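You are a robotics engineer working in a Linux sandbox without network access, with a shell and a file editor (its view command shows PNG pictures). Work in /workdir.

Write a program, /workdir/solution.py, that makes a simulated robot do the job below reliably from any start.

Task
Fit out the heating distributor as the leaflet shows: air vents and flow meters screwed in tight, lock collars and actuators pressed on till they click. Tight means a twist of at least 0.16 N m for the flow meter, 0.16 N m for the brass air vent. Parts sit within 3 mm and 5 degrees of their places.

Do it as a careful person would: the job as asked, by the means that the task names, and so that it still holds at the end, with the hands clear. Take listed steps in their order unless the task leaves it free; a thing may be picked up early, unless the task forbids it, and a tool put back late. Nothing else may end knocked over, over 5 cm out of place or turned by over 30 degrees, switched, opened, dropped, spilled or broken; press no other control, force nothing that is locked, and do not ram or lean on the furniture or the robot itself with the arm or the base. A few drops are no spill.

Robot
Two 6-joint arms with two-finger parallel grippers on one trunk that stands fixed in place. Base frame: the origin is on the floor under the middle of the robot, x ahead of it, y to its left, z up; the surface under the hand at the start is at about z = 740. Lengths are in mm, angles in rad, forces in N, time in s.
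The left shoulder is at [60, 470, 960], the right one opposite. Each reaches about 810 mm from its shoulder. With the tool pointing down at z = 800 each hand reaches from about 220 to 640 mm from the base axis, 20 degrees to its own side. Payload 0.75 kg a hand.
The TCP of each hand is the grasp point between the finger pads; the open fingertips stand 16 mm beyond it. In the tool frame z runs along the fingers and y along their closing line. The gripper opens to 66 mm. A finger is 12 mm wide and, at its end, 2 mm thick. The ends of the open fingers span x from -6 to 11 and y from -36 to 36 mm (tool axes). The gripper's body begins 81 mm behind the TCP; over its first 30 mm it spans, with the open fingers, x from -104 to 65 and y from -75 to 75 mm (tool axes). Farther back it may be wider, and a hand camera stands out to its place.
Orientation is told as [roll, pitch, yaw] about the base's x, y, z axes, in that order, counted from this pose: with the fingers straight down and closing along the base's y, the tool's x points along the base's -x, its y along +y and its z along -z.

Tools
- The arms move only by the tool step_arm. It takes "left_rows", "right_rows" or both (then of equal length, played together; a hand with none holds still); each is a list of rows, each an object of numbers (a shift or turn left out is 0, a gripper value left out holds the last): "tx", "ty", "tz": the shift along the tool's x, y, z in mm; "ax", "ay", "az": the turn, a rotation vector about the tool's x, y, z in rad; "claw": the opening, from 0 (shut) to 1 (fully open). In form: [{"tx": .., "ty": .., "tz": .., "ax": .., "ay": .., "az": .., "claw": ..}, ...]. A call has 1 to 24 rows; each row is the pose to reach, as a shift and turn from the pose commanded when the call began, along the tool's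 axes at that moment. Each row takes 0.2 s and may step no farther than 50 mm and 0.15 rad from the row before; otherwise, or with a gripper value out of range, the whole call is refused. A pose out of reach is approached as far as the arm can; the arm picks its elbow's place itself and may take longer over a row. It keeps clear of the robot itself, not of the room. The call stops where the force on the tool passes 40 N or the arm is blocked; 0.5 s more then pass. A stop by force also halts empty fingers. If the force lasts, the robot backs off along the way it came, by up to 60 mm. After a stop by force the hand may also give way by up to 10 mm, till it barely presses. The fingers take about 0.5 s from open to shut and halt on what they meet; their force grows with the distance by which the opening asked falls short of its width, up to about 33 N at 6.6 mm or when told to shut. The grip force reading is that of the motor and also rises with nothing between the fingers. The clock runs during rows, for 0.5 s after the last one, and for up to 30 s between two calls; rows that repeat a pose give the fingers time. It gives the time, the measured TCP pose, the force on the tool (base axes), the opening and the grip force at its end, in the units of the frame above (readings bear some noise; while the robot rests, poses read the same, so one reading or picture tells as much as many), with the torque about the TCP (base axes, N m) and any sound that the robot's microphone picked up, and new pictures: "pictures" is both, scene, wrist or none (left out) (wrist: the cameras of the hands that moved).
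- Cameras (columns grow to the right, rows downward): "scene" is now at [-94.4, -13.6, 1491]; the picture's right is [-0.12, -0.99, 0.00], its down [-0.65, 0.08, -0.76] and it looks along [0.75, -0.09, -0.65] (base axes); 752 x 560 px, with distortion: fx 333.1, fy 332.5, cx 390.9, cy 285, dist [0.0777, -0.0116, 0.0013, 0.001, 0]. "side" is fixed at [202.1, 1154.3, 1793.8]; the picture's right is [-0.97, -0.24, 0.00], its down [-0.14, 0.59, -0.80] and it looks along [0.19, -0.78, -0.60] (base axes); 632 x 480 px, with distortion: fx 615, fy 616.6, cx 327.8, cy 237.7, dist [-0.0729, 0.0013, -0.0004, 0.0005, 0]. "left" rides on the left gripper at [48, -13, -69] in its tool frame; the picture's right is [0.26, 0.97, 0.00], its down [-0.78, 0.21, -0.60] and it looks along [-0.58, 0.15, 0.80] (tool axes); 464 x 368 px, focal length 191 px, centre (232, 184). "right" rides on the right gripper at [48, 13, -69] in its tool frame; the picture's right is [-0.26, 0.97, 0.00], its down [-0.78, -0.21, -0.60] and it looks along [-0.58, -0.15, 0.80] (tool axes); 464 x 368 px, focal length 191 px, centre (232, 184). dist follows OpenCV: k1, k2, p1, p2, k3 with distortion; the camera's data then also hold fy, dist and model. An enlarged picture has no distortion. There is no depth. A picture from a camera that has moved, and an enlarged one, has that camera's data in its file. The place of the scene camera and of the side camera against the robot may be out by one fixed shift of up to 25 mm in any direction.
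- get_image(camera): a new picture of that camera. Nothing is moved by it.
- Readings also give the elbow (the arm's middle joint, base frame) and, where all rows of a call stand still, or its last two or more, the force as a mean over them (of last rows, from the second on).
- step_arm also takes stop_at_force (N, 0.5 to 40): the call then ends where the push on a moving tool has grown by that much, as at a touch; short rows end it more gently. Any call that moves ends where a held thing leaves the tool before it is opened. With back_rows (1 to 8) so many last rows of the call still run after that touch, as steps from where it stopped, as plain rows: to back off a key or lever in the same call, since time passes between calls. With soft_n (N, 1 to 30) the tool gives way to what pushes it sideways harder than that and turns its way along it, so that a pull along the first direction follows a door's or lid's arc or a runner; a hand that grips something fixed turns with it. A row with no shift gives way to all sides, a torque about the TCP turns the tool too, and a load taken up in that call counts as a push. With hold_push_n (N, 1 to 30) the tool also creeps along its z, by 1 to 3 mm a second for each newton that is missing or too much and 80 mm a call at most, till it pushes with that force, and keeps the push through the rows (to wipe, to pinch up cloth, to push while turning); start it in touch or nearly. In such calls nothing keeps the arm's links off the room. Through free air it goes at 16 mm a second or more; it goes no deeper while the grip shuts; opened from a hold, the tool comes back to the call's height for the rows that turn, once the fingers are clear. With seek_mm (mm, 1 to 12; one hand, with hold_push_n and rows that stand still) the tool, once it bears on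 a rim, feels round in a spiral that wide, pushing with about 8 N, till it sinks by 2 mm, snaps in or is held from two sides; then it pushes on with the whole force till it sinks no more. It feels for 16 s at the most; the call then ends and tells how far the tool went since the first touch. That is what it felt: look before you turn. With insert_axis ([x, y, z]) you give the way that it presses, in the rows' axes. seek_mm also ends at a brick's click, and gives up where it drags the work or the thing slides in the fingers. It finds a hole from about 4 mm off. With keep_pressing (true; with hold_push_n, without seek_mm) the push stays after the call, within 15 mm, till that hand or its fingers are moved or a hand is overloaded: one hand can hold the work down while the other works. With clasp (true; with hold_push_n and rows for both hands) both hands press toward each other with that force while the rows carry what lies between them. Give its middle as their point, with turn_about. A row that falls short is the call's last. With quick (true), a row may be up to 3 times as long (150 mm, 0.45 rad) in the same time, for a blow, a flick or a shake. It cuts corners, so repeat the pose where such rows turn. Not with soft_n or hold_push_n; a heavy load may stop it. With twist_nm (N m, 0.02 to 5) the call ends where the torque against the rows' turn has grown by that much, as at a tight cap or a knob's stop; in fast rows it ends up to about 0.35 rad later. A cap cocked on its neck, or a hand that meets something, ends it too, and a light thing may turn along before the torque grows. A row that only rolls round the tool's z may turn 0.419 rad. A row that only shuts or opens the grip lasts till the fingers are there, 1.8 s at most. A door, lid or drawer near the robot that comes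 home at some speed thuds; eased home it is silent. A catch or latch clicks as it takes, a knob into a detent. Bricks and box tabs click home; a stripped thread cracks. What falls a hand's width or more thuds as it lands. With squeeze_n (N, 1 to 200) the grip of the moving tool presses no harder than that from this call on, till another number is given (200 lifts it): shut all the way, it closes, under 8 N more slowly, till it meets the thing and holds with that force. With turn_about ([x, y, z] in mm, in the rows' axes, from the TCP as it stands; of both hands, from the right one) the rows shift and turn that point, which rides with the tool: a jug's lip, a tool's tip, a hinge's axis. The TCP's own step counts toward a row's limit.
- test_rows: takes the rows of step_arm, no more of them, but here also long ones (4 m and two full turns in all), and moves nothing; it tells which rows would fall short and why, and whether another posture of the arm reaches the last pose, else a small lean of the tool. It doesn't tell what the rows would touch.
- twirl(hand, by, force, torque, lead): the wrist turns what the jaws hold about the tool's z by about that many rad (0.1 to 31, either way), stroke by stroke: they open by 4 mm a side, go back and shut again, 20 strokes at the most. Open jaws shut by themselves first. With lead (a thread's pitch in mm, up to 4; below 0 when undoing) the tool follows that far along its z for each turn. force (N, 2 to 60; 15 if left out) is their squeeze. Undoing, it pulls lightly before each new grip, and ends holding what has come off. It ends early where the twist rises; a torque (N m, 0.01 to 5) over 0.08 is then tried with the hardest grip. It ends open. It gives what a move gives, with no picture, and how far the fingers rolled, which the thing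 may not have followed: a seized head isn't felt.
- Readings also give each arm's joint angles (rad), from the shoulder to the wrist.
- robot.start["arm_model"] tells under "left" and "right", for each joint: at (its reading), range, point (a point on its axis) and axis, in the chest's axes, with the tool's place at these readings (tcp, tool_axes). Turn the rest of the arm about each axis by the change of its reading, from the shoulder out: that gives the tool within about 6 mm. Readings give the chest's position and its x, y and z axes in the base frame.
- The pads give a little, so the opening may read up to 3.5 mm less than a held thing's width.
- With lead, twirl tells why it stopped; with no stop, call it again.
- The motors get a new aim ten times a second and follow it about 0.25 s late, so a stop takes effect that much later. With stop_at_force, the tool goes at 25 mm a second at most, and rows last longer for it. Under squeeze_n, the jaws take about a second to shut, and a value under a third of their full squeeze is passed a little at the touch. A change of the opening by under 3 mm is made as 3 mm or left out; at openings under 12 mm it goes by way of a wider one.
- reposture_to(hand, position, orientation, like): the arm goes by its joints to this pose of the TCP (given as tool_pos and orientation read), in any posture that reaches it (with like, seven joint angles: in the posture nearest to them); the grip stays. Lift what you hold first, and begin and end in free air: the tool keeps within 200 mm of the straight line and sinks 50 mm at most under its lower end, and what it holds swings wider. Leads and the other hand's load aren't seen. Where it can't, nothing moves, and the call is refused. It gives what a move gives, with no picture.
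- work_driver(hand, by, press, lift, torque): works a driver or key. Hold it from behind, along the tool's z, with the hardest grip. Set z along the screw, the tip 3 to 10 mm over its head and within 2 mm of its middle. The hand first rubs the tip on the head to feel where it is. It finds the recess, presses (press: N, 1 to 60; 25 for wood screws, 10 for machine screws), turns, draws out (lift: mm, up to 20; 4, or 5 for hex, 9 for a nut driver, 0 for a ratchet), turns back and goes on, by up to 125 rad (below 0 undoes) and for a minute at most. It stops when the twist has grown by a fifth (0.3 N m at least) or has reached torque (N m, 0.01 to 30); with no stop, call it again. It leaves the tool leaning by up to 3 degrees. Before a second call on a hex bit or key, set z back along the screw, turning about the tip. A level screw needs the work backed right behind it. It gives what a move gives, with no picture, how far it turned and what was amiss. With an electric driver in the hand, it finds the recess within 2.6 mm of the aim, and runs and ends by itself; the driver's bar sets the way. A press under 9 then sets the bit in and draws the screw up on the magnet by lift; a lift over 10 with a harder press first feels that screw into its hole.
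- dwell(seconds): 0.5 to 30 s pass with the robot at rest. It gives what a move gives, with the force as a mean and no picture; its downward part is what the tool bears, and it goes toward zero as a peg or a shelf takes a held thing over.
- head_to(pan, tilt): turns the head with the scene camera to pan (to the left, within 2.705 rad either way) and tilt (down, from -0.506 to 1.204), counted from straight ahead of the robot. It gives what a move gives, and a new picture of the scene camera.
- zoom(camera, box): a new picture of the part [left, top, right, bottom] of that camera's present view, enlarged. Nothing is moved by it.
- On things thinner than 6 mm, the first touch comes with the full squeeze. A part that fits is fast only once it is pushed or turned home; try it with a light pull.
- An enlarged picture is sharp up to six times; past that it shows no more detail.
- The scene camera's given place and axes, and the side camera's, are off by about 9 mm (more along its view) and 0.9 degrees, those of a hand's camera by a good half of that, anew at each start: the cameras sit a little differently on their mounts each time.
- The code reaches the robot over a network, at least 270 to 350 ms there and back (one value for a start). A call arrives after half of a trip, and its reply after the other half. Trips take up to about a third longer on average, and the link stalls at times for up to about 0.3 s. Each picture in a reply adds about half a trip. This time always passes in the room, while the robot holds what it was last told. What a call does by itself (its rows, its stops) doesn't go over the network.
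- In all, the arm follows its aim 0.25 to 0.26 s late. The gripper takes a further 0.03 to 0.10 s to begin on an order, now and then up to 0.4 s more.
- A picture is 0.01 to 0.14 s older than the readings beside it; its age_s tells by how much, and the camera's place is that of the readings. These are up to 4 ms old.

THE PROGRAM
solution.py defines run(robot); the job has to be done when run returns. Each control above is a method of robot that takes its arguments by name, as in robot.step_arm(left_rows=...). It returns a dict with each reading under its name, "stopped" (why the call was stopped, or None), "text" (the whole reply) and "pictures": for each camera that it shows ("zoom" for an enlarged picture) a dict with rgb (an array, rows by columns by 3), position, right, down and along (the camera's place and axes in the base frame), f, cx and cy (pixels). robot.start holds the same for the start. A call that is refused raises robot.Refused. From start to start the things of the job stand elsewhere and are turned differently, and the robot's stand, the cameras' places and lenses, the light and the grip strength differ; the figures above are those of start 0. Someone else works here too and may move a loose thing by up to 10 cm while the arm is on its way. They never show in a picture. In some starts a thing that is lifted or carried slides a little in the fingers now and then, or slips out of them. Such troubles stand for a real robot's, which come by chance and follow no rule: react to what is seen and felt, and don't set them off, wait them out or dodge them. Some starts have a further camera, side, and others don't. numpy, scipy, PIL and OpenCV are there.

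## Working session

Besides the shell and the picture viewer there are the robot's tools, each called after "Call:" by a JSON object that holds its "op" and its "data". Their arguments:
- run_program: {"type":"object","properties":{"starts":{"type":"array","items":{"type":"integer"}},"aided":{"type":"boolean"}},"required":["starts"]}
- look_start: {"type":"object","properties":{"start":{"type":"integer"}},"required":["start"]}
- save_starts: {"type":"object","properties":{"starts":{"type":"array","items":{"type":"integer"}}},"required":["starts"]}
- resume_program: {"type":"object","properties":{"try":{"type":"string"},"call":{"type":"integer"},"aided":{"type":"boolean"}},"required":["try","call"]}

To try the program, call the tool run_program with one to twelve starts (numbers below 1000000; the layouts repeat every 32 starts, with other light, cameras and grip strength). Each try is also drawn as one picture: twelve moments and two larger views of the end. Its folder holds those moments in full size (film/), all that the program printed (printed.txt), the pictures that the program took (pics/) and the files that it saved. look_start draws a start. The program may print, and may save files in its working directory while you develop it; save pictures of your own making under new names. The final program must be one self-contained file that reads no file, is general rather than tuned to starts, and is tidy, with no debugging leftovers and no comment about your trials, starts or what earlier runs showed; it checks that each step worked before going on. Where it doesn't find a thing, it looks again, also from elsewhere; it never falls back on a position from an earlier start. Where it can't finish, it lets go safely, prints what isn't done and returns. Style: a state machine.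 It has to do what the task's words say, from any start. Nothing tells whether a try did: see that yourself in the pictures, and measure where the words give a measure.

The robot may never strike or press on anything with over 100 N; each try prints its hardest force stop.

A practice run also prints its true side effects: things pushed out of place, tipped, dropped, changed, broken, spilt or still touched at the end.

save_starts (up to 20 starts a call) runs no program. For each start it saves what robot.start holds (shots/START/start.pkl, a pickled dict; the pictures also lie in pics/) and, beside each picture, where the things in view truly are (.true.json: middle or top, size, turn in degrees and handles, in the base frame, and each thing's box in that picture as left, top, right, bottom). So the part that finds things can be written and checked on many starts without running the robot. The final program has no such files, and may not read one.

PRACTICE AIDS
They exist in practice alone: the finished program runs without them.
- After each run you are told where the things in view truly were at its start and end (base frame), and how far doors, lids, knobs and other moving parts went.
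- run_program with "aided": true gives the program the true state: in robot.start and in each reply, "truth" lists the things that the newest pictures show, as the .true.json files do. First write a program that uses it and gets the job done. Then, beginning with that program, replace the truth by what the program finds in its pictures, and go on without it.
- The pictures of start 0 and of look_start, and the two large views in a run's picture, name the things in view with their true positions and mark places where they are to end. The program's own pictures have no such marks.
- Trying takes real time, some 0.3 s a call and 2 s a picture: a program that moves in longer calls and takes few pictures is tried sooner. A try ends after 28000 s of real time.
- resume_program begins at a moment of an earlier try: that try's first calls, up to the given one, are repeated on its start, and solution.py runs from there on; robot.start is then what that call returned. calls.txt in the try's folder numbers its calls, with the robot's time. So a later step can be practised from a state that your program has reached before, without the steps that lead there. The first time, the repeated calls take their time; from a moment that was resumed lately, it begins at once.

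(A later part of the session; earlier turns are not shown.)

```bash
cd /workdir/dev && cat p9_job.py
```

```text
# ---------------------------------------------------------------------------
# The job
# ---------------------------------------------------------------------------

MOST_SETBACKS = 8
TIGHT = 0.16                              # N m
PRESS_FORCES = (12, 19, 25, 30, 34, 38)   # N


class State(Enum):
    START = auto()
    CALIBRATE = auto()
    SURVEY = auto()
    EXAMINE = auto()
    LOOK_AROUND = auto()
    CHOOSE = auto()
    PICK = auto()
    PUT = auto()
    SCREW = auto()
    PRESS = auto()
    RECOVER = auto()
    LAY_DOWN = auto()
    FINISH = auto()
    END = auto()


class Job:
    """Each state is the method of that name; it returns the next state, or raises a Setback."""

    def __init__(self, robot):
        self.robot, self.head = robot, Head(robot)
        self.arms, self.world = [], None
        self.arm = self.seat = self.move = self.stance = None
        self.tries = 0                              # with the part that is in the fingers
        self.mishap = np.array([550.0, 0, TABLE])   # where a step last went wrong
        self.sought = dict.fromkeys(KINDS, 0)       # how many parts have been looked for everywhere in vain

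    def run(self):
        state = State.START
        while state is not State.END:
            try:
                state = getattr(self, state.name.lower())()
            except Setback as setback:
                print(f"{state.name}: {setback}")
                state = self.after_setback(state)

    def after_setback(self, state):
        if state is State.FINISH:
            return State.END
        if self.seat is None or self.seat.setbacks > MOST_SETBACKS + 3:
            return State.FINISH
        self.seat.setbacks += 1
        return State.RECOVER

    def use(self, arm):
        """Makes this the working arm; the other one keeps out of its way."""
        self.arm = arm
        for other in self.arms:
            if other is not arm:
                other.park(self.world)

    # --- looking ---

    def start(self):
        for hand in SIDE:
            self.arms.append(Arm(self.robot, hand))
            self.arms[-1].wake()
        for pan in (0, 0.3, -0.3):
            self.world = self.head.find_distributor(pan)
            if self.world:
                self.head.find_leaflet(self.world)
                return State.CALIBRATE
        raise Setback("the distributor is not to be seen")

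    def calibrate(self):
        """Each hand looks at the distributor from several sides."""
        for arm in self.arms:
            side, seen = SIDE[arm.hand], 0
            for x, y, z, heading, tilt in ((-70, 70, 215, -0.8, 0.4), (-90, 50, 200, -0.2, 0.5), (-30, 80, 205, -1.4, 0.6),
                                           (-70, 70, 180, -0.8, 0.4), (-90, 90, 260, -0.8, 0.2), (-60, 60, 200, -0.5, 0.6)):
                if seen < 3:
                    arm.travel(self.world, frame(self.world.distributor[:3, 3] + (x, side * y, z), aim(side * heading, tilt)))
                    seen += arm.take_bearings(self.world)
            arm.park(self.world)
            if seen < 2:
                raise Setback(f"the {arm.hand} hand does not see the distributor")
        return State.SURVEY

    def survey(self):
        self.use(None)
        self.head.find_parts(self.world)
        return State.LOOK_AROUND if self.unsought() else State.CHOOSE

    def unsought(self):
        return [kind for kind in KINDS if self.world.missing(kind) > self.sought[kind]]

    def look_at(self, spot, kinds):
        """A hand's camera looks for missing parts around a spot."""
        stance = viewing_stance(self.world, self.arms, spot)
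        if stance:
            self.use(stance.arm)
            self.arm.travel(self.world, stance.tool(frame(spot)), OPEN)
            for kind in kinds:
                part = self.arm.find_anyhow(self.world, kind, spot)
                self.world.loose += [part] if part else []

    def examine(self):
        """A part that is lost is first looked for where that happened."""
        self.look_at(self.mishap, self.unsought())
        return State.SURVEY

    def look_around(self):
        """Missing parts are looked for where the scene has changed, and then all over the table."""
        def by_distance(spots):
            return sorted(spots, key=lambda spot: norm(spot - self.mishap))

        for spot in by_distance(self.head.changes)[:5] + by_distance(grid((300, 800), (-480, 481), 120).reshape(-1, 3)):
            if self.unsought():
                self.look_at(spot, self.unsought())
        self.sought = {kind: self.world.missing(kind) for kind in KINDS}
        return State.CHOOSE

    # --- deciding ---

    def choose(self):
        """Takes the seats in the leaflet's order; one for which no part can be got at is put off till the next is done."""
        world = self.world
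        seats = [seat for seat in world.seats if not seat.done and world.is_open(seat) and seat.setbacks < MOST_SETBACKS]
        self.seat = seat = min(seats, key=lambda seat: seat.put_off, default=None)
        if seat is None:
            return State.FINISH
        if seat.part:
            return self.fastening()
        self.move = next_move(world, self.arms, seat)
        if self.move:
            self.use(self.move.stance.arm)
            return State.PICK
        if seat.put_off:
            self.sought[seat.kind] = 0
        seat.setbacks += 3 if seat.put_off else 0
        seat.put_off = True
        return State.SURVEY

    def fastening(self):
        self.stance = fastening_stance(self.world, self.arms, self.seat)
        if self.stance is None:
            raise Setback(f"no hand can get at the {self.seat.kind.name}")
        self.use(self.stance.arm)
        return State.PRESS if self.seat.kind.straddle else State.SCREW

    # --- fetching ---

    def pick(self):
        arm, world, part, stance = self.arm, self.world, self.move.part, self.move.stance
        kind, self.mishap = part.kind, part.middle
        above = (apply(part.pose, kind.skin) - apply(part.pose, UP * kind.grip))[:, 2].max() + 12
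        views = raised(stance.tool(part.pose), np.arange(above + 10, above + 130, 15)[:, None]) @ frame((0, 0, -25))
        room = world.obstacles().clearance(*arm.balls(arm.joints_for(views), stance.opening), 18)
        arm.travel(world, views[room.argmax()], stance.opening)
        for doubt, heights in ((7, (above, 20)), (2, (6, 0))):
            seen = arm.find(world, part, (doubt, doubt, 1.5))
            if seen is None or norm((seen[:3, 3] - part.foot)[:2]) > 3 * doubt:
                world.loose.remove(part)
                world.doubted.append(part.foot)
                raise Setback(f"the {kind.name} is not where it was seen")
            part.pose = seen
            for height in heights:
                arm.slide(raised(stance.tool(part.pose), height))
        arm.claw(0)
        world.loose.remove(part)
        arm.held, arm.hold, self.tries = replace(part, sunk=False), stance.hold, 0
        arm.rise(20, stride=7)
        arm.rise(45)
        arm.check_hold(world)
        return State.PUT

    def put(self):
        arm, world, place = self.arm, self.world, self.move.place
        kind, final = place.kind, place is self.seat
        stance = best_of(put_stances(world, arm, place, arm.hold[None], final))
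        if stance is None:
            raise Setback(f"there is no room for the {kind.name} as it sits in the fingers")

        def at(height, turn=stance.sweep):
            return replace(stance, hold=arm.hold).tool(place.site(height), turn)

        clear = place.mouth + place.sleeve
        arm.travel(world, at(clear + HOVER))
        for height in (clear + 10, place.mouth + 5):
            arm.take_bearings(world)
            arm.check_hold(world)
            arm.settle(at(height))
        clicks, depth = arm.clicks, self.release_height(place, at)
        sunk = self.lower(place, at, max(depth, place.mouth - 12))
        if sunk and depth < place.mouth - 12:
            self.lower(place, at, depth)
        arm.take_bearings(world)
        arm.check_hold(world)
        miss = arm.part_pose()[:3, 3] - place.rest
        if miss[2] > (place.mouth + 4 if place.sleeve else max(2.5, place.mouth / 2)) or norm(miss[:2]) > 4:
            raise Setback(f"the {kind.name} does not go in")
        if stance.sweep:
            self.stroke([at(-1, turn) for turn in self.turns(stance)], push=4, guarded=True)
        self.let_go(kind.width + REGRIP_SPARE, max(clear - miss[2], kind.height - kind.grip) + 15)
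        if not final:
            world.loose.append(place.filled())
            return State.SURVEY
        place.part = place.filled()
        return self.fastened() if kind.straddle and arm.clicks > clicks else self.fastening()

    def release_height(self, place, at):
        """A collar is lowered as far as the fingers have room between the glasses, and slides down the rest."""
        if not place.sleeve:
            return 0.0
        heights = np.linspace(0, SLIDE, 9)
        joints = self.arm.joints_for(np.array([at(height - 2) for height in heights]))
        room = self.world.obstacles(place.rest).clearance(*self.arm.balls(joints, COLLAR.width + REGRIP_SPARE), AMPLE_ROOM)
        return min(heights[(room > 5) & np.isfinite(ease(joints))], default=SLIDE)

    def lower(self, place, at, height):
        """Lowers the part to a height with a light push; where it hangs on a rim, moves it in circles till it sinks."""
        arm, angles = self.arm, np.linspace(0, 3 * np.pi, 19)
        start = max(height, arm.part_pose()[2, 3] - place.rest[2] - 1)
        arm.bear(arm.joints_for(np.array([at(level) for level in np.linspace(start, height, int((start - height) / 2.5) + 2)])), 2)
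        for radius in (2, 3.5, 0):
            if arm.part_pose()[2, 3] - place.rest[2] < height + np.clip((place.mouth - height) / 2, 2, 6):
                return True
            if radius:
                circle = about(UP, angles) @ (radius, 0, 0) * np.sin(angles / 3)[:, None] ** 0.25
                arm.bear(arm.joints_for(frame(circle) @ at(height)), 2)
        return False

    def let_go(self, opening, rise):
        self.arm.relax()
        self.arm.held = None
        self.arm.claw(opening)
        self.arm.rise(rise, stride=12)

    # --- fastening ---

    @staticmethod
    def turns(stance):
        """The turns of a clockwise stroke."""
        return np.linspace(stance.sweep, -stance.sweep, int(stance.sweep / 0.055) + 3)[1:]

    def stroke(self, poses, push, guarded):
        """Turns what the fingers grip through these poses. Tells how far it went and whether it was ended early."""
        arm, before = self.arm, self.arm.tool()
        guard = {"twist_nm": TIGHT + 0.04} if guarded else {}
        stopped = arm.follow(arm.joints_for(np.array(poses)) + arm.yielding(push), **guard)
        return -gap(before, arm.tool())[5], bool(stopped)

    def height_over_home(self, seat):
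        picture = self.arm.picture()
        self.arm.take_bearings(self.world, picture)
        seat.part.pose = frame((seat.home + seat.rest) / 2)
        seen = self.arm.find(self.world, seat.part, (0.7, 0.7, 3), picture)
        if seen is None:
            seat.part = None
            raise Setback(f"the {seat.kind.name} is not to be seen on its seat")
        return seen[2, 3] - seat.home[2]

    def screw(self):
        """Turns the part down stroke by stroke, till two strokes in a row end tight and it is seen to be home."""
        arm, seat, stance = self.arm, self.seat, self.stance
        kind, site = seat.kind, frame(seat.home)
        opening, first = stance.opening, stance.tool(site, stance.sweep)
        above = kind.rest + kind.height - kind.grip + 12
        arm.travel(self.world, raised(first, above), opening)
        arm.take_bearings(self.world)
        arm.slide(raised(first, 18))
        self.height_over_home(seat)
        arm.slide(raised(first, 5))
        total, running, tight, guarded = 0.0, [WRIST_FRICTION], 0, True
        while total < 7 * 2 * np.pi:
            arm.slide(first)
            arm.claw(0)
            if not arm.grips(kind):
                raise Setback(f"the {kind.name} is not between the fingers")
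            angle, early = self.stroke([stance.tool(site, turn) for turn in self.turns(stance)], 4 * (total < np.pi), guarded)
            total += max(angle, 2.0 * early)
            tight = 0 if early or arm.twist - np.median(running) < TIGHT else tight + 1
            guarded = guarded and not (early or tight)
            running += [arm.twist] * guarded
            arm.relax(opening)
            if tight == 2:
                if self.height_over_home(seat) > kind.rest / 2:
                    raise Setback(f"the {kind.name} is stuck on its thread")
                arm.rise(above, stride=12)
                return self.fastened()
            back = np.linspace(stance.sweep - angle, stance.sweep, int(abs(angle) / 0.135) + 2)[1:]
            arm.go(arm.joints_for(np.array([raised(stance.tool(site, turn), 2) for turn in back])))
        raise Setback(f"the {kind.name} does not get tight")

    def press(self):
        """Pushes the part down with the fingertips, harder and harder, till it clicks."""
        arm, seat, stance = self.arm, self.seat, self.stance
        kind = seat.kind
        touch = stance.tool(frame(seat.rest))
        above = max(kind.mouth + kind.sleeve - kind.height + 20, 28)
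        arm.travel(self.world, raised(touch, above), stance.opening)
        arm.take_bearings(self.world)
        arm.settle(raised(touch, above - 8))
        arm.slide(raised(touch, 14))
        self.height_over_home(seat)
        for height in (6, 1):
            arm.slide(raised(touch, height))
        clicks, joints = arm.clicks, arm.joints_for(raised(touch, -kind.rest))
        for force in PRESS_FORCES:
            if arm.follow([joints + arm.yielding(force)] * 2) or arm.clicks > clicks:
                break
        arm.relax()
        arm.rise(above, stride=12)
        if arm.clicks == clicks:
            raise Setback(f"the {kind.name} has not clicked")
        return self.fastened()

    def fastened(self):
        self.seat.done, self.seat.part.pose = True, frame(self.seat.home)
        for seat in self.world.seats:
            seat.put_off = False
        return State.SURVEY

    # --- when something is amiss, and at the end ---

    def recover(self):
        """Backs off. A part still in the fingers is tried again, and then set down where it can be gripped anew."""
        arm, world = self.arm, self.world
        if arm is None:
            return State.SURVEY
        self.mishap = arm.tool()[:3, 3] * (1, 1, 0) + UP * TABLE
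        if not (arm.held and arm.grips(arm.held.kind)):
            self.let_go(max(arm.width, self.seat.kind.width + REGRIP_SPARE), 60)
            return State.EXAMINE if self.unsought() else State.SURVEY
        arm.relax()
        arm.rise(40, stride=12)
        self.tries += 1
        if self.tries > 1:
            places = [place for place in waiting_places(world, arm.held.kind) if norm(place.rest - self.move.place.rest) > 1]
            self.move = best_of(Move(arm.held, stance, place, stance.merit) for place in places if place is not self.seat
                                for stance in put_stances(world, arm, place, arm.hold[None]))
        return State.PUT if self.move and self.tries < 4 else State.LAY_DOWN

    def lay_down(self):
        """The last resort: lowers the part onto a free spot of the table, however it sits in the fingers."""
        arm = self.arm
        spot = min(free_spots(self.world, SIDE_BANDS), key=lambda spot: norm(spot - SHOULDER[arm.hand]))
        tool = frame(spot, aim(bearing(spot - SHOULDER[arm.hand]), 0.4))
        lowest = min(apply(tool @ inv(arm.hold), arm.held.kind.skin)[:, 2].min(), TABLE - 18)
        goal = raised(tool, TABLE - lowest)
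        arm.travel(self.world, raised(goal, 30))
        arm.bear(arm.line(arm.tool(), goal, 4), 2)
        self.let_go(OPEN, 90)
        self.mishap = spot
        return State.EXAMINE

    def finish(self):
        seats = self.world.seats if self.world else []
        left = [seat.kind.name for seat in seats if not seat.done] if seats else ["all of it"]
        print("Not done: " + ", ".join(left) if left else "All parts are fitted.")
        if self.arm and self.arm.held:
            self.lay_down()
        if self.world:
            self.use(None)
        return State.END


def run(robot):
    Job(robot).run()
```

```bash
cd /workdir/dev && cat p6_survey.py p7_arm.py
```

```text
# ---------------------------------------------------------------------------
# Finding things on the table
# ---------------------------------------------------------------------------

def grid(xs, ys, step, height=TABLE):
    return np.stack(np.meshgrid(np.arange(*xs, step), np.arange(*ys, step), [height], indexing="ij"), -1)[:, :, 0]


def level(pose):
    return frame((*pose[:2, 3], TABLE), about(UP, bearing(pose[:3, 0])))


def locate(picture, camera, solids, spots, turns, doubt, keep):
    """The best fit of a thing that stands on one of the spots, turned by one of the angles (degrees)."""
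    spots = spots.reshape(-1, 3)
    spots = spots[picture.shows(picture.project(apply(inv(camera), spots)))]
    peaks = []
    for turn in np.radians(turns):
        poses = inv(camera) @ frame(spots, about(UP, turn))
        scores = scan(picture, solids, poses, 3.0)
        other = np.where(norm(spots - spots[scores.argmax()]) > 20, scores, 0)
        peaks += [(scores.max(), poses[scores.argmax()]), (other.max(), poses[other.argmax()])]
    prior = spread_of(*doubt, camera[:3, :3].T)
    return max((search([picture], solids, pose, pose[:3, 3], prior, tries=500, keep=2)
                for _, pose in sorted(peaks, key=lambda peak: -peak[0])[:keep]), key=lambda found: found.score)


def spot_parts(picture, camera, kind, step):
    """The parts of a kind that stand on the table in a picture, each with how well it is borne out."""
    spots = grid((230, 900), (-660, 660), step)
    seen = apply(inv(camera), spots + UP * kind.height)
    shown = picture.shows(picture.project(seen)) & (seen[..., 2] > 50) & (norm(seen) < 2.5 * picture.focal[0])
    if not shown.any():
        return []
    scores = np.zeros(shown.shape)
    poses = frame(spots[shown], about(UP, bearing(spots[shown] - camera[:3, 3])))
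    scores[shown] = scan(picture, kind.solids, inv(camera) @ poses, 2.0)
    peaks = (scores == maximum_filter(scores, 9)) & (scores > 0.25)
    finds = []
    for spot in spots[peaks][np.argsort(-scores[peaks])[:6]]:
        pose = inv(camera) @ frame(spot)
        found = fit([picture], kind.solids, pose, pose[:3, 3], spread_of((4, 4, 1), 0.3, camera[:3, :3].T), reach=5)
        if found.score > 0.38 and found.count > 25:
            finds.append((found.score, Part(kind, frame((*(camera @ found.pose)[:2, 3], TABLE)))))
    return finds


def spot_anyhow(picture, camera, world, kind, centre, radius):
    """The part of a kind, standing or fallen, that a picture bears out best within a radius of a spot, and how well."""
    step = max(2, radius / 20)
    spots = grid(*(centre[:2, None] + (-radius, radius)), step).reshape(-1, 3)
    if world.block is not None:
        spots[(abs(apply(inv(world.block), spots)) < BLOCK_CORNER).all(1), 2] += BLOCK_CORNER[2]
    spots = spots[(norm((spots - centre)[:, :2]) < radius) & picture.shows(picture.project(apply(inv(camera), spots + UP * kind.width / 2)))]
    blur = max(2.0, 0.6 * step * picture.focal[0] / norm(centre - camera[:3, 3]))
    guesses = [place.filled() for place in world.sockets(kind) if norm((place.rest - centre)[:2]) < radius]
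    if len(spots):
        axes = np.r_[lying_axes(kind, 24), [UP, -UP] if kind.straddle else [UP]]
        poses = np.array([resting(kind, axis, spots, camera[:3, 3]) for axis in axes])
        scores = np.array([scan(picture, kind.solids, inv(camera) @ some, blur) for some in poses])
        for _ in range(16):
            axis, spot = np.unravel_index(scores.argmax(), scores.shape)
            scores[np.ix_(axes @ axes[axis] > 0.8, norm(spots - spots[spot]) < 15)] = 0
            guesses.append(Part(kind, poses[axis, spot], sure=True))
    finds = [(0.0, None)]
    for part in guesses:
        prior = spread_of((4, 4, 1.5), 0.3 if part.upright else (4, 4, 8), camera[:3, :3].T)
        found = fit([picture], part.solids, inv(camera) @ part.pose, apply(inv(camera), part.middle), prior, world.bodies(camera), 3 * blur)
        pose = camera @ found.pose
        if found.count > 40:
            finds.append((found.score, replace(part, pose=frame(pose[:3, 3]) if part.upright else pose)))
    return max(finds, key=lambda find: find[0])


def admit(world, finds):
    """Adds the scene camera's likeliest finds to the loose parts, as far as parts are missing."""
    for _, part in sorted(finds, key=lambda find: -find[0]):
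        if (world.missing(part.kind) > 0 and all(norm((part.middle - other.middle)[:2]) > 22 for other in world.loose)
                and all(norm((part.foot - spot)[:2]) > 8 for spot in world.doubted)):
            world.loose.append(part)


class Head:
    """The scene camera. The distributor, standing level on the table, tells where it truly is."""

    def __init__(self, robot):
        self.robot, self.view, self.camera = robot, None, None
        self.pictures, self.changes = [], []   # of the last survey, and the spots where they differ from those before

    def zoom(self, point, half_width):
        return enlarged(self.robot, "scene", self.view, apply(inv(self.camera), point), half_width)

    def find_distributor(self, pan):
        self.view = Picture(self.robot.head_to(pan=pan, tilt=0.85)["pictures"]["scene"])
        self.camera, doubt = self.view.given, ((10, 10, 20), (1, 1, 4))
        wide = self.zoom(about(UP, pan) @ (560, 0, 850), 560)
        found = locate(wide, self.camera, DISTRIBUTOR, grid((380, 740), (-260, 260), 10), range(0, 360, 10), doubt, 3)
        close = self.zoom(apply(self.camera @ found.pose, UP * 50), 210)
        found = fit([close], DISTRIBUTOR, found.pose, found.pose[:3, 3], spread_of(*doubt, self.camera[:3, :3].T))
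        if found.score < 0.3:
            return None
        world = World(level(self.camera @ found.pose))
        self.camera = world.distributor @ inv(found.pose)
        return world

    def cleared(self, world, point, half_width):
        """An enlarged picture without the robot's chest and the fixed things."""
        picture = self.zoom(point, half_width)
        fixed = [body for body in world.bodies(self.camera, world.mounted()) if body[0] is not BLOCK]
        picture.hide(fixed + [(CHEST, inv(picture.given))])
        return picture

    def find_leaflet(self, world):
        """It stands on the far side of the blue bar and faces the distributor."""
        world.leaflet = None
        picture = self.cleared(world, apply(world.distributor, (100, 0, 110)), 560)
        turns = np.degrees(bearing(world.distributor[:3, 0])) + np.arange(-40, 41, 4)
        spots = apply(world.distributor, grid((180, 360), (-250, 250), 7, 0))
        found = locate(picture, self.camera, LEAFLET, spots, turns, ((6, 6, 1.5), (0.2, 0.2, 3)), 8)
        if found.score > 0.26:
            world.leaflet = level(self.camera @ found.pose)

    def find_block(self, world, pictures):
        doubt, fits = ((6, 6, 1.5), (0.2, 0.2, 3)), []
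        if world.block is not None:
            pose, prior = inv(self.camera) @ world.block, spread_of(*doubt, self.camera[:3, :3].T)
            fits = [fit([picture], BLOCK, pose, pose[:3, 3], prior) for picture in pictures]
        if not any(found.score > 0.35 and found.count > 80 for found in fits):
            spots = grid((280, 820), (-580, 580), 8)
            fits = [locate(picture, self.camera, BLOCK, spots, range(0, 180, 8), doubt, 3) for picture in pictures]
        found = max(fits, key=lambda found: found.score * (found.count > 80))
        world.block = level(self.camera @ found.pose) if found.score > 0.3 else None

    def in_block(self, world, pictures):
        """The parts that stand in the block's holes. The block is turned the way that fits better."""
        def evidence(solids, pose, others):
            pose, prior = inv(self.camera) @ pose, spread_of((1.5, 1.5, 1), 0.3, self.camera[:3, :3].T)
            fits = [fit([picture], solids, pose, pose[:3, 3], prior, others, reach=4) for picture in pictures]
            return max(fits, key=lambda found: found.count).score

        readings = []
        for block in (world.block, world.block @ frame(axes=about(UP, np.pi))):
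            parts = [Part(kind, frame(apply(block, foot)), sunk=True) for kind, foot in BLOCK_HOLES]
            wood = [(BLOCK, inv(self.camera) @ block)]
            scores = np.array([(evidence(part.solids, part.pose, wood), evidence(part.kind.hole, part.pose, wood)) for part in parts])
            finds = [(filled, part) for part, (filled, empty) in zip(parts, scores) if filled > max(0.15, 0.6 * empty)]
            readings.append((scores.max(1).sum(), block, finds))
        _, world.block, finds = max(readings, key=lambda reading: reading[0])
        return finds

    def changed_spots(self, picture, before):
        changed = (norm(cv2.blur(picture.rgb - before.rgb, (7, 7))) > 18) & (picture.hidden == 0)
        _, _, stats, centres = cv2.connectedComponentsWithStats(changed.astype(np.uint8))
        rays = picture.rays(centres[1:][stats[1:, cv2.CC_STAT_AREA] > 120]) @ self.camera[:3, :3].T
        return list(self.camera[:3, 3] + rays * (TABLE + 15 - self.camera[2, 3]) / rays[:, 2:])

    def find_parts(self, world):
        """Finds the standing parts anew. One that a hand is sure of, or that is out of sight, is taken to be where it was."""
        pictures = [self.cleared(world, (550, side * 275, 770), 340) for side in (1, -1)]
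        self.changes = [spot for pair in zip(pictures, self.pictures) for spot in self.changed_spots(*pair)]
        self.pictures = pictures
        world.loose = [part for part in world.loose if part.sure or not any(
            picture.shows(picture.project(apply(inv(self.camera), part.middle))) for picture in pictures)]
        self.find_block(world, pictures)
        if world.block is not None:
            admit(world, self.in_block(world, pictures))
        for kind in (COLLAR, ACTUATOR):
            if world.missing(kind):
                admit(world, [find for picture in pictures for find in spot_parts(picture, self.camera, kind, 3)])

# ---------------------------------------------------------------------------
# An arm: where its hand truly is, and moves that allow for its friction
# ---------------------------------------------------------------------------

OPEN = 66.0
TOUCH = 11.0            # N upward on the tool: more than the joints' friction shows
WRIST_FRICTION = 0.12   # N m that a free turn about the upright shows
SLACK = np.array([0.0017, 0.021, 0.0055, 0.003, 0.003, 0.004])   # half the dead band of each joint
PLAY = np.array([0.0008, 0.004, 0.002, 0.002, 0.002, 0.002])     # less than this is not worth turning a joint back for
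SAG = np.array([0, 0.009, 0, 0, 0, 0])                           # of the joints, once a stop has reset the command
STIFFNESS = np.array([900, 200, 900, 110, 110, 110]) * 1000.0    # N mm / rad
ROW_KEYS = ("tx", "ty", "tz", "ax", "ay", "az")


class Arm:
    """A Kalman filter keeps the arm's errors: a nudge of its shoulder, its joints' offsets, a nudge of its camera."""

    def __init__(self, robot, hand):
        self.robot, self.hand = robot, hand
        self.read(robot.dwell(seconds=0.5))
        self.view = self.picture()
        self.nominal_mount = inv(self.reading) @ self.view.given
        self.errors = np.zeros(18)
        self.doubt = np.diag(np.r_[18, 18, 3, 0.005, 0.005, 0.02, 0.015, 0.015, 0.015, 0.05, 0.05, 0.03,
                                   4, 4, 6, 0.007, 0.007, 0.007] ** 2)
        self.seen_at, self.command = self.joints, self.reading
        self.sag, self.way = np.zeros(6), np.zeros(6)
        self.held, self.hold = None, None   # the part in the fingers, and the tool's pose in that part's frame
        self.clicks = 0

    def read(self, reply):
        axes = Rotation.from_euler("xyz", reply[f"{self.hand}_orientation"]).as_matrix() @ DOWN
        self.reading = frame(reply[f"{self.hand}_tool_pos"], axes)
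        self.joints = inverse(self.hand, self.reading)
        self.width = reply[f"{self.hand}_grip_width"]
        self.push, self.twist = reply[f"{self.hand}_ft_force"][2], reply[f"{self.hand}_torque"][2]
        return reply

    # --- where things are ---

    def tool(self, joints=None, errors=None):
        """Where the tool truly is at these joint readings."""
        joints, errors = self.joints if joints is None else joints, self.errors if errors is None else errors
        return nudge(np.eye(4), errors[:6], SHOULDER[self.hand]) @ forward(self.hand, joints + errors[6:12])[0]

    def mount(self, errors=None):
        return nudge(self.nominal_mount, (self.errors if errors is None else errors)[12:])

    def camera(self, errors=None):
        return self.tool(errors=errors) @ self.mount(errors)

    def joints_for(self, pose):
        """The joint readings at which the tool truly has this pose, or comes nearest to it."""
        return inverse(self.hand, inv(nudge(np.eye(4), self.errors[:6], SHOULDER[self.hand])) @ pose, 0.22) - self.errors[6:12]

    def part_pose(self):
        return self.tool() @ inv(self.hold)

    def balls(self, joints, opening, laden=False):
        """Centres and radii of balls that fill out the arm, for each of many joint readings."""
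        finger = FINGER_SKIN + SIDEWAYS * opening / 2
        points = np.r_[finger, finger * (1, -1, 1), PALM_SKIN, CAMERA_SKIN * (1, -SIDE[self.hand], 1)]
        if laden and self.held:
            points = np.r_[points, apply(inv(self.hold), self.held.kind.skin)]
        base = nudge(np.eye(4), self.errors[:6], SHOULDER[self.hand])
        tool, hinges, _ = forward(self.hand, joints + self.errors[6:12])
        chain = hinges[0], hinges[2], hinges[4], tool[:, :3, 3] - 125 * tool[:, :3, 2]
        links = np.concatenate([np.linspace(a, b, count, axis=1) for a, b, count in zip(chain, chain[1:], (16, 16, 5))], 1)
        return (apply(base, np.concatenate([apply(tool, points), links], 1)),
                np.r_[np.zeros(len(points)), np.full(links.shape[1], LINK_RADIUS)])

    # --- seeing ---

    def picture(self):
        return Picture(self.robot.get_image(camera=self.hand)["pictures"][self.hand])

    def close_up(self, point, half_width):
        return enlarged(self.robot, self.hand, self.view, apply(inv(self.camera()), point), half_width)

    def fingers(self):
        """The fingers as a body in the camera's frame."""
        return finger_solids(self.width), inv(self.mount())

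    def in_the_way(self):
        """The fingers and what they hold, as bodies in the camera's frame."""
        return [self.fingers()] + ([(self.held.solids, inv(self.hold @ self.mount()))] if self.held else [])

    def learn(self, picture, solids, predict, centre, others, least):
        """Fits a model whose pose in the camera's frame is predict(errors), and updates the errors by it."""
        def linearised(errors):
            pose = predict(errors)

            def miss(other):
                return np.r_[apply(other, centre) - apply(pose, centre), gap(pose, other)[3:]]

            return pose, miss, np.array([miss(predict(errors + step)) * 1e4 for step in np.eye(18) * 1e-4]).T

        self.doubt[6:12, 6:12] += np.eye(6) * 0.002 ** 2 * min(1.0, norm(self.joints - self.seen_at))
        self.seen_at = self.joints
        floor = spread_of(0.3, 0.1)
        pose, _, slope = linearised(self.errors)
        prior = slope @ self.doubt @ slope.T + floor
        pivot = apply(pose, centre)
        if np.sqrt(np.trace(prior[:3, :3])) > 3:
            found = search([picture], solids, pose, pivot, 1.5 * prior, others, tries=3000)
        else:
            found = fit([picture], solids, pose, pivot, 9 * prior, others)
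        if found.score < least or found.count < 40:
            return False
        noise, errors = floor + np.linalg.inv(found.information + 0.01 * np.linalg.inv(prior)), self.errors
        for _ in range(3):
            _, miss, slope = linearised(errors)
            gain = self.doubt @ slope.T @ np.linalg.inv(slope @ self.doubt @ slope.T + noise)
            errors = self.errors + gain @ (miss(found.pose) + slope @ (errors - self.errors))
        self.errors, self.doubt = errors, self.doubt - gain @ slope @ self.doubt
        return True

    def take_bearings(self, world, picture=None):
        """Corrects the arm's errors by a look at the distributor and at its own fingers."""
        picture, to_distributor = picture or self.picture(), inv(world.distributor)
        fitted = [seat.part for seat in world.seats if seat.done]
        solids = DISTRIBUTOR + [solid.moved(to_distributor @ part.pose) for part in fitted for solid in part.solids]
        others = [(part.solids, inv(self.camera()) @ part.pose) for part in world.loose + world.mounted() if part not in fitted]
        seen = self.learn(picture, solids, lambda errors: inv(self.camera(errors)) @ world.distributor, UP * 60,
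                          self.in_the_way() + others, 0.2)
        if not self.held:
            self.learn(picture, self.fingers()[0], lambda errors: inv(self.mount(errors)), np.zeros(3), [], 0.4)
        return seen

    def find(self, world, part, shift, picture=None):
        """The pose at which this hand's camera sees a part, within about `shift` (x, y, z) of its known one."""
        picture, camera = picture or self.picture(), self.camera()
        pose = inv(camera) @ part.pose
        others = self.in_the_way() + world.bodies(camera, [other for other in world.loose + world.mounted() if other is not part])
        prior = spread_of(shift, 0.3 if part.upright else 3, camera[:3, :3].T)
        found = search([picture], part.solids, pose, apply(pose, UP * part.kind.grip), prior, others, tries=600)
        return camera @ found.pose if found.score > 0.23 and found.count > 15 else None

    def find_anyhow(self, world, kind, spot):
        """A part that is not accounted for near a spot, standing or fallen: a wide look, then a close one at the best find."""
        for radius, least in ((90, 0.2), (16, 0.3)):
            picture, camera = self.close_up(spot, radius + 50), self.camera()
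            picture.hide(self.in_the_way() + [body for body in world.bodies(camera) if body[0] is not BLOCK and spot[2] < TABLE + 70])
            score, part = spot_anyhow(picture, camera, world, kind, spot, radius)
            if score < least:
                return None
            spot = part.middle
        return part

    def grips(self, kind):
        return abs(self.width + 1.5 - kind.width) < 4

    def check_hold(self, world):
        """Looks how the part sits in the fingers, between which it may have slid and turned."""
        kind, mount = self.held.kind, inv(self.mount())
        if not self.grips(kind):
            raise Setback(f"the {kind.name} is not between the fingers")
        picture = self.close_up(apply(self.part_pose(), UP * kind.height * 0.45), 25 + 0.6 * kind.height)
        others, best = [self.fingers()] + world.bodies(self.camera()), None
        for shift, turn in ((1.5, 1), (4, 5), (8, 15)):
            prior = spread_of((shift, 0.5, shift), (0.6, turn, 0.6), mount[:3, :3])
            found = search([picture], self.held.solids, mount @ inv(self.hold), apply(mount, TIP), prior, others, int(400 * shift), 2)
            best = found if best is None or found.score > 1.15 * best.score else best
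            if turn > 1 and best.score > 0.3:
                break
        if best.score < 0.2:
            raise Setback(f"the {kind.name} is not to be made out between the fingers")
        self.hold = inv(best.pose) @ mount

    # --- moving ---

    def send(self, aims, opening=None, **options):
        """Commands these poses as they are, with rows in between where a step is too long. Tells why it stopped."""
        poses = [self.command]
        for goal in aims:
            origin, step = poses[-1], gap(poses[-1], goal)
            count = int(max(norm(step[:3]) / 48, norm(step[3:]) / 0.145)) + 1
            poses += [nudge(origin, step * (k + 1) / count) for k in range(count)]
        for first in range(1, len(poses), 24):
            steps = [inv(self.command) @ pose for pose in poses[first:first + 24]]
            rows = [dict(zip(ROW_KEYS, np.r_[step[:3, 3], rotvec(step[:3, :3])].tolist())) for step in steps]
            if opening is not None:
                rows[0]["claw"] = min(1.0, opening / OPEN)
            reply = self.read(self.robot.step_arm(**{f"{self.hand}_rows": rows}, **options))
            self.clicks += any(word in str(reply.get("heard")) for word in ("snap", "click"))
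            self.command = poses[first:first + 24][-1]
            if reply["stopped"]:
                self.command, self.sag = self.reading, SAG.copy()
                return reply["stopped"]
        return None

    def follow(self, path, opening=None, **options):
        """Goes through a list of joint readings, leading each joint by its dead band. Tells why it stopped."""
        aims, reached = [], self.joints
        for goal in path:
            self.way = np.where(abs(goal - reached) > PLAY, np.sign(goal - reached), self.way)
            reached = np.where(np.sign(goal - reached) == self.way, goal, reached)
            aims.append(forward(self.hand, reached - self.sag + self.way * SLACK)[0])
        return self.send(aims, opening, **options)

    def bear(self, path, force=0.0, opening=None):
        """Follows a path along which the hand may touch something, pushing down with about this force."""
        stopped = self.follow(path + self.yielding(force), opening)
        if stopped:
            raise Setback(f"the {self.hand} arm was stopped: {stopped}")

    def go(self, path, opening=None):
        """Follows a path through free air; the lag at its end shows how much the arm sags."""
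        self.bear(path, opening=opening)
        if self.push < TOUCH:
            sag = self.joints - inverse(self.hand, self.command) + self.way * SLACK
            self.sag += (sag - self.sag) * (0.7, 0.9, 0.7, 0.7, 0.7, 0.7)
        elif self.tool()[2, 3] > self.tool(path[-1])[2, 3] + 6:
            self.relax()
            raise Setback(f"the {self.hand} hand has met something")

    def relax(self, opening=None):
        """Stops pushing, and stays where it is."""
        self.way = np.zeros(6)
        self.bear(np.array([self.joints] * 2), opening=opening)

    def yielding(self, force):
        """By how much the joints have to be led for the fingertips to push down with this force."""
        return jacobian(self.hand, self.joints)[2] * -force / STIFFNESS

    def line(self, origin, goal, stride=25.0):
        """The joint readings along a straight line of the tool."""
        step = gap(origin, goal)
        count = int(max(norm(step[:3]) / stride, norm(step[3:]) / 0.12)) + 1
        return self.joints_for(np.array([nudge(origin, step * (k + 1) / count) for k in range(count)]))

    def slide(self, goal, stride=25.0):
        self.go(self.line(self.tool(), goal, stride))

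    def settle(self, goal):
        """Goes to a pose, and again while it misses it by more than the joints' friction explains."""
        for _ in range(3):
            self.slide(goal)
            miss = gap(self.tool(), goal)
            if norm(miss[:2]) < 2 and abs(miss[2]) < 4:
                return

    def rise(self, height, stride=25.0):
        goal = raised(self.tool(), height)
        for _ in range(3):
            self.slide(goal, stride)
            if self.tool()[2, 3] > goal[2, 3] - 6:
                return

    def claw(self, opening):
        self.send([self.command] * 2, opening)

    def route(self, goal, height):
        """Straight up to a height, across by a line in the joints, and straight down to the goal."""
        origin = self.tool()
        start, end = (raised(pose, max(0, height - pose[2, 3])) for pose in (origin, goal))
        up, across = self.line(origin, start, 30), self.joints_for(end)
        count = int(abs((across - up[-1]) * (3, 3, 2, 1, 1, 1)).max() / 0.14) + 1
        return up, np.linspace(up[-1], across, count + 1)[1:], self.line(end, goal, 30)

    def travel(self, world, goal, opening=None):
        """Goes to a pose by the lowest way that keeps well clear of everything, and sets the fingers there."""
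        obstacles = world.obstacles()
        ends = obstacles.clearance(*self.balls(np.array([self.joints, self.joints_for(goal)]), self.width, laden=True), 28).min()
        options = []
        for height in np.arange(min(self.tool()[2, 3], goal[2, 3]), 1200, 25):
            up, across, down = self.route(goal, height)
            crossing, climbing = (obstacles.clearance(*self.balls(path, self.width, laden=True), 28).min()
                                  for path in (np.r_[up[-1:], across], np.r_[up, down]))
            options.append((crossing + 5 * min(0, climbing - min(ends, 8)), np.r_[up, across, down]))
            if options[-1][0] > 27:
                break
        self.go(max(options, key=lambda option: option[0])[1])
        self.go(self.line(self.tool(), goal), opening)

    def resting_pose(self):
        return frame((300, SIDE[self.hand] * 560, 1070), aim(0, 0))

    def wake(self):
        """Goes up and aside, out of the scene camera's view, and sets the commanded pose to a known one."""
        goal = self.resting_pose()
        self.go(np.concatenate(self.route(goal, 1100)), OPEN)
        orientation = Rotation.from_matrix(goal[:3, :3] @ DOWN).as_euler("xyz")
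        self.read(self.robot.reposture_to(hand=self.hand, position=goal[:3, 3].tolist(), orientation=orientation.tolist()))
        self.command, self.sag = goal, np.zeros(6)

    def park(self, world):
        if norm(gap(self.tool(), self.resting_pose())[:3]) > 60:
            self.travel(world, self.resting_pose())
```

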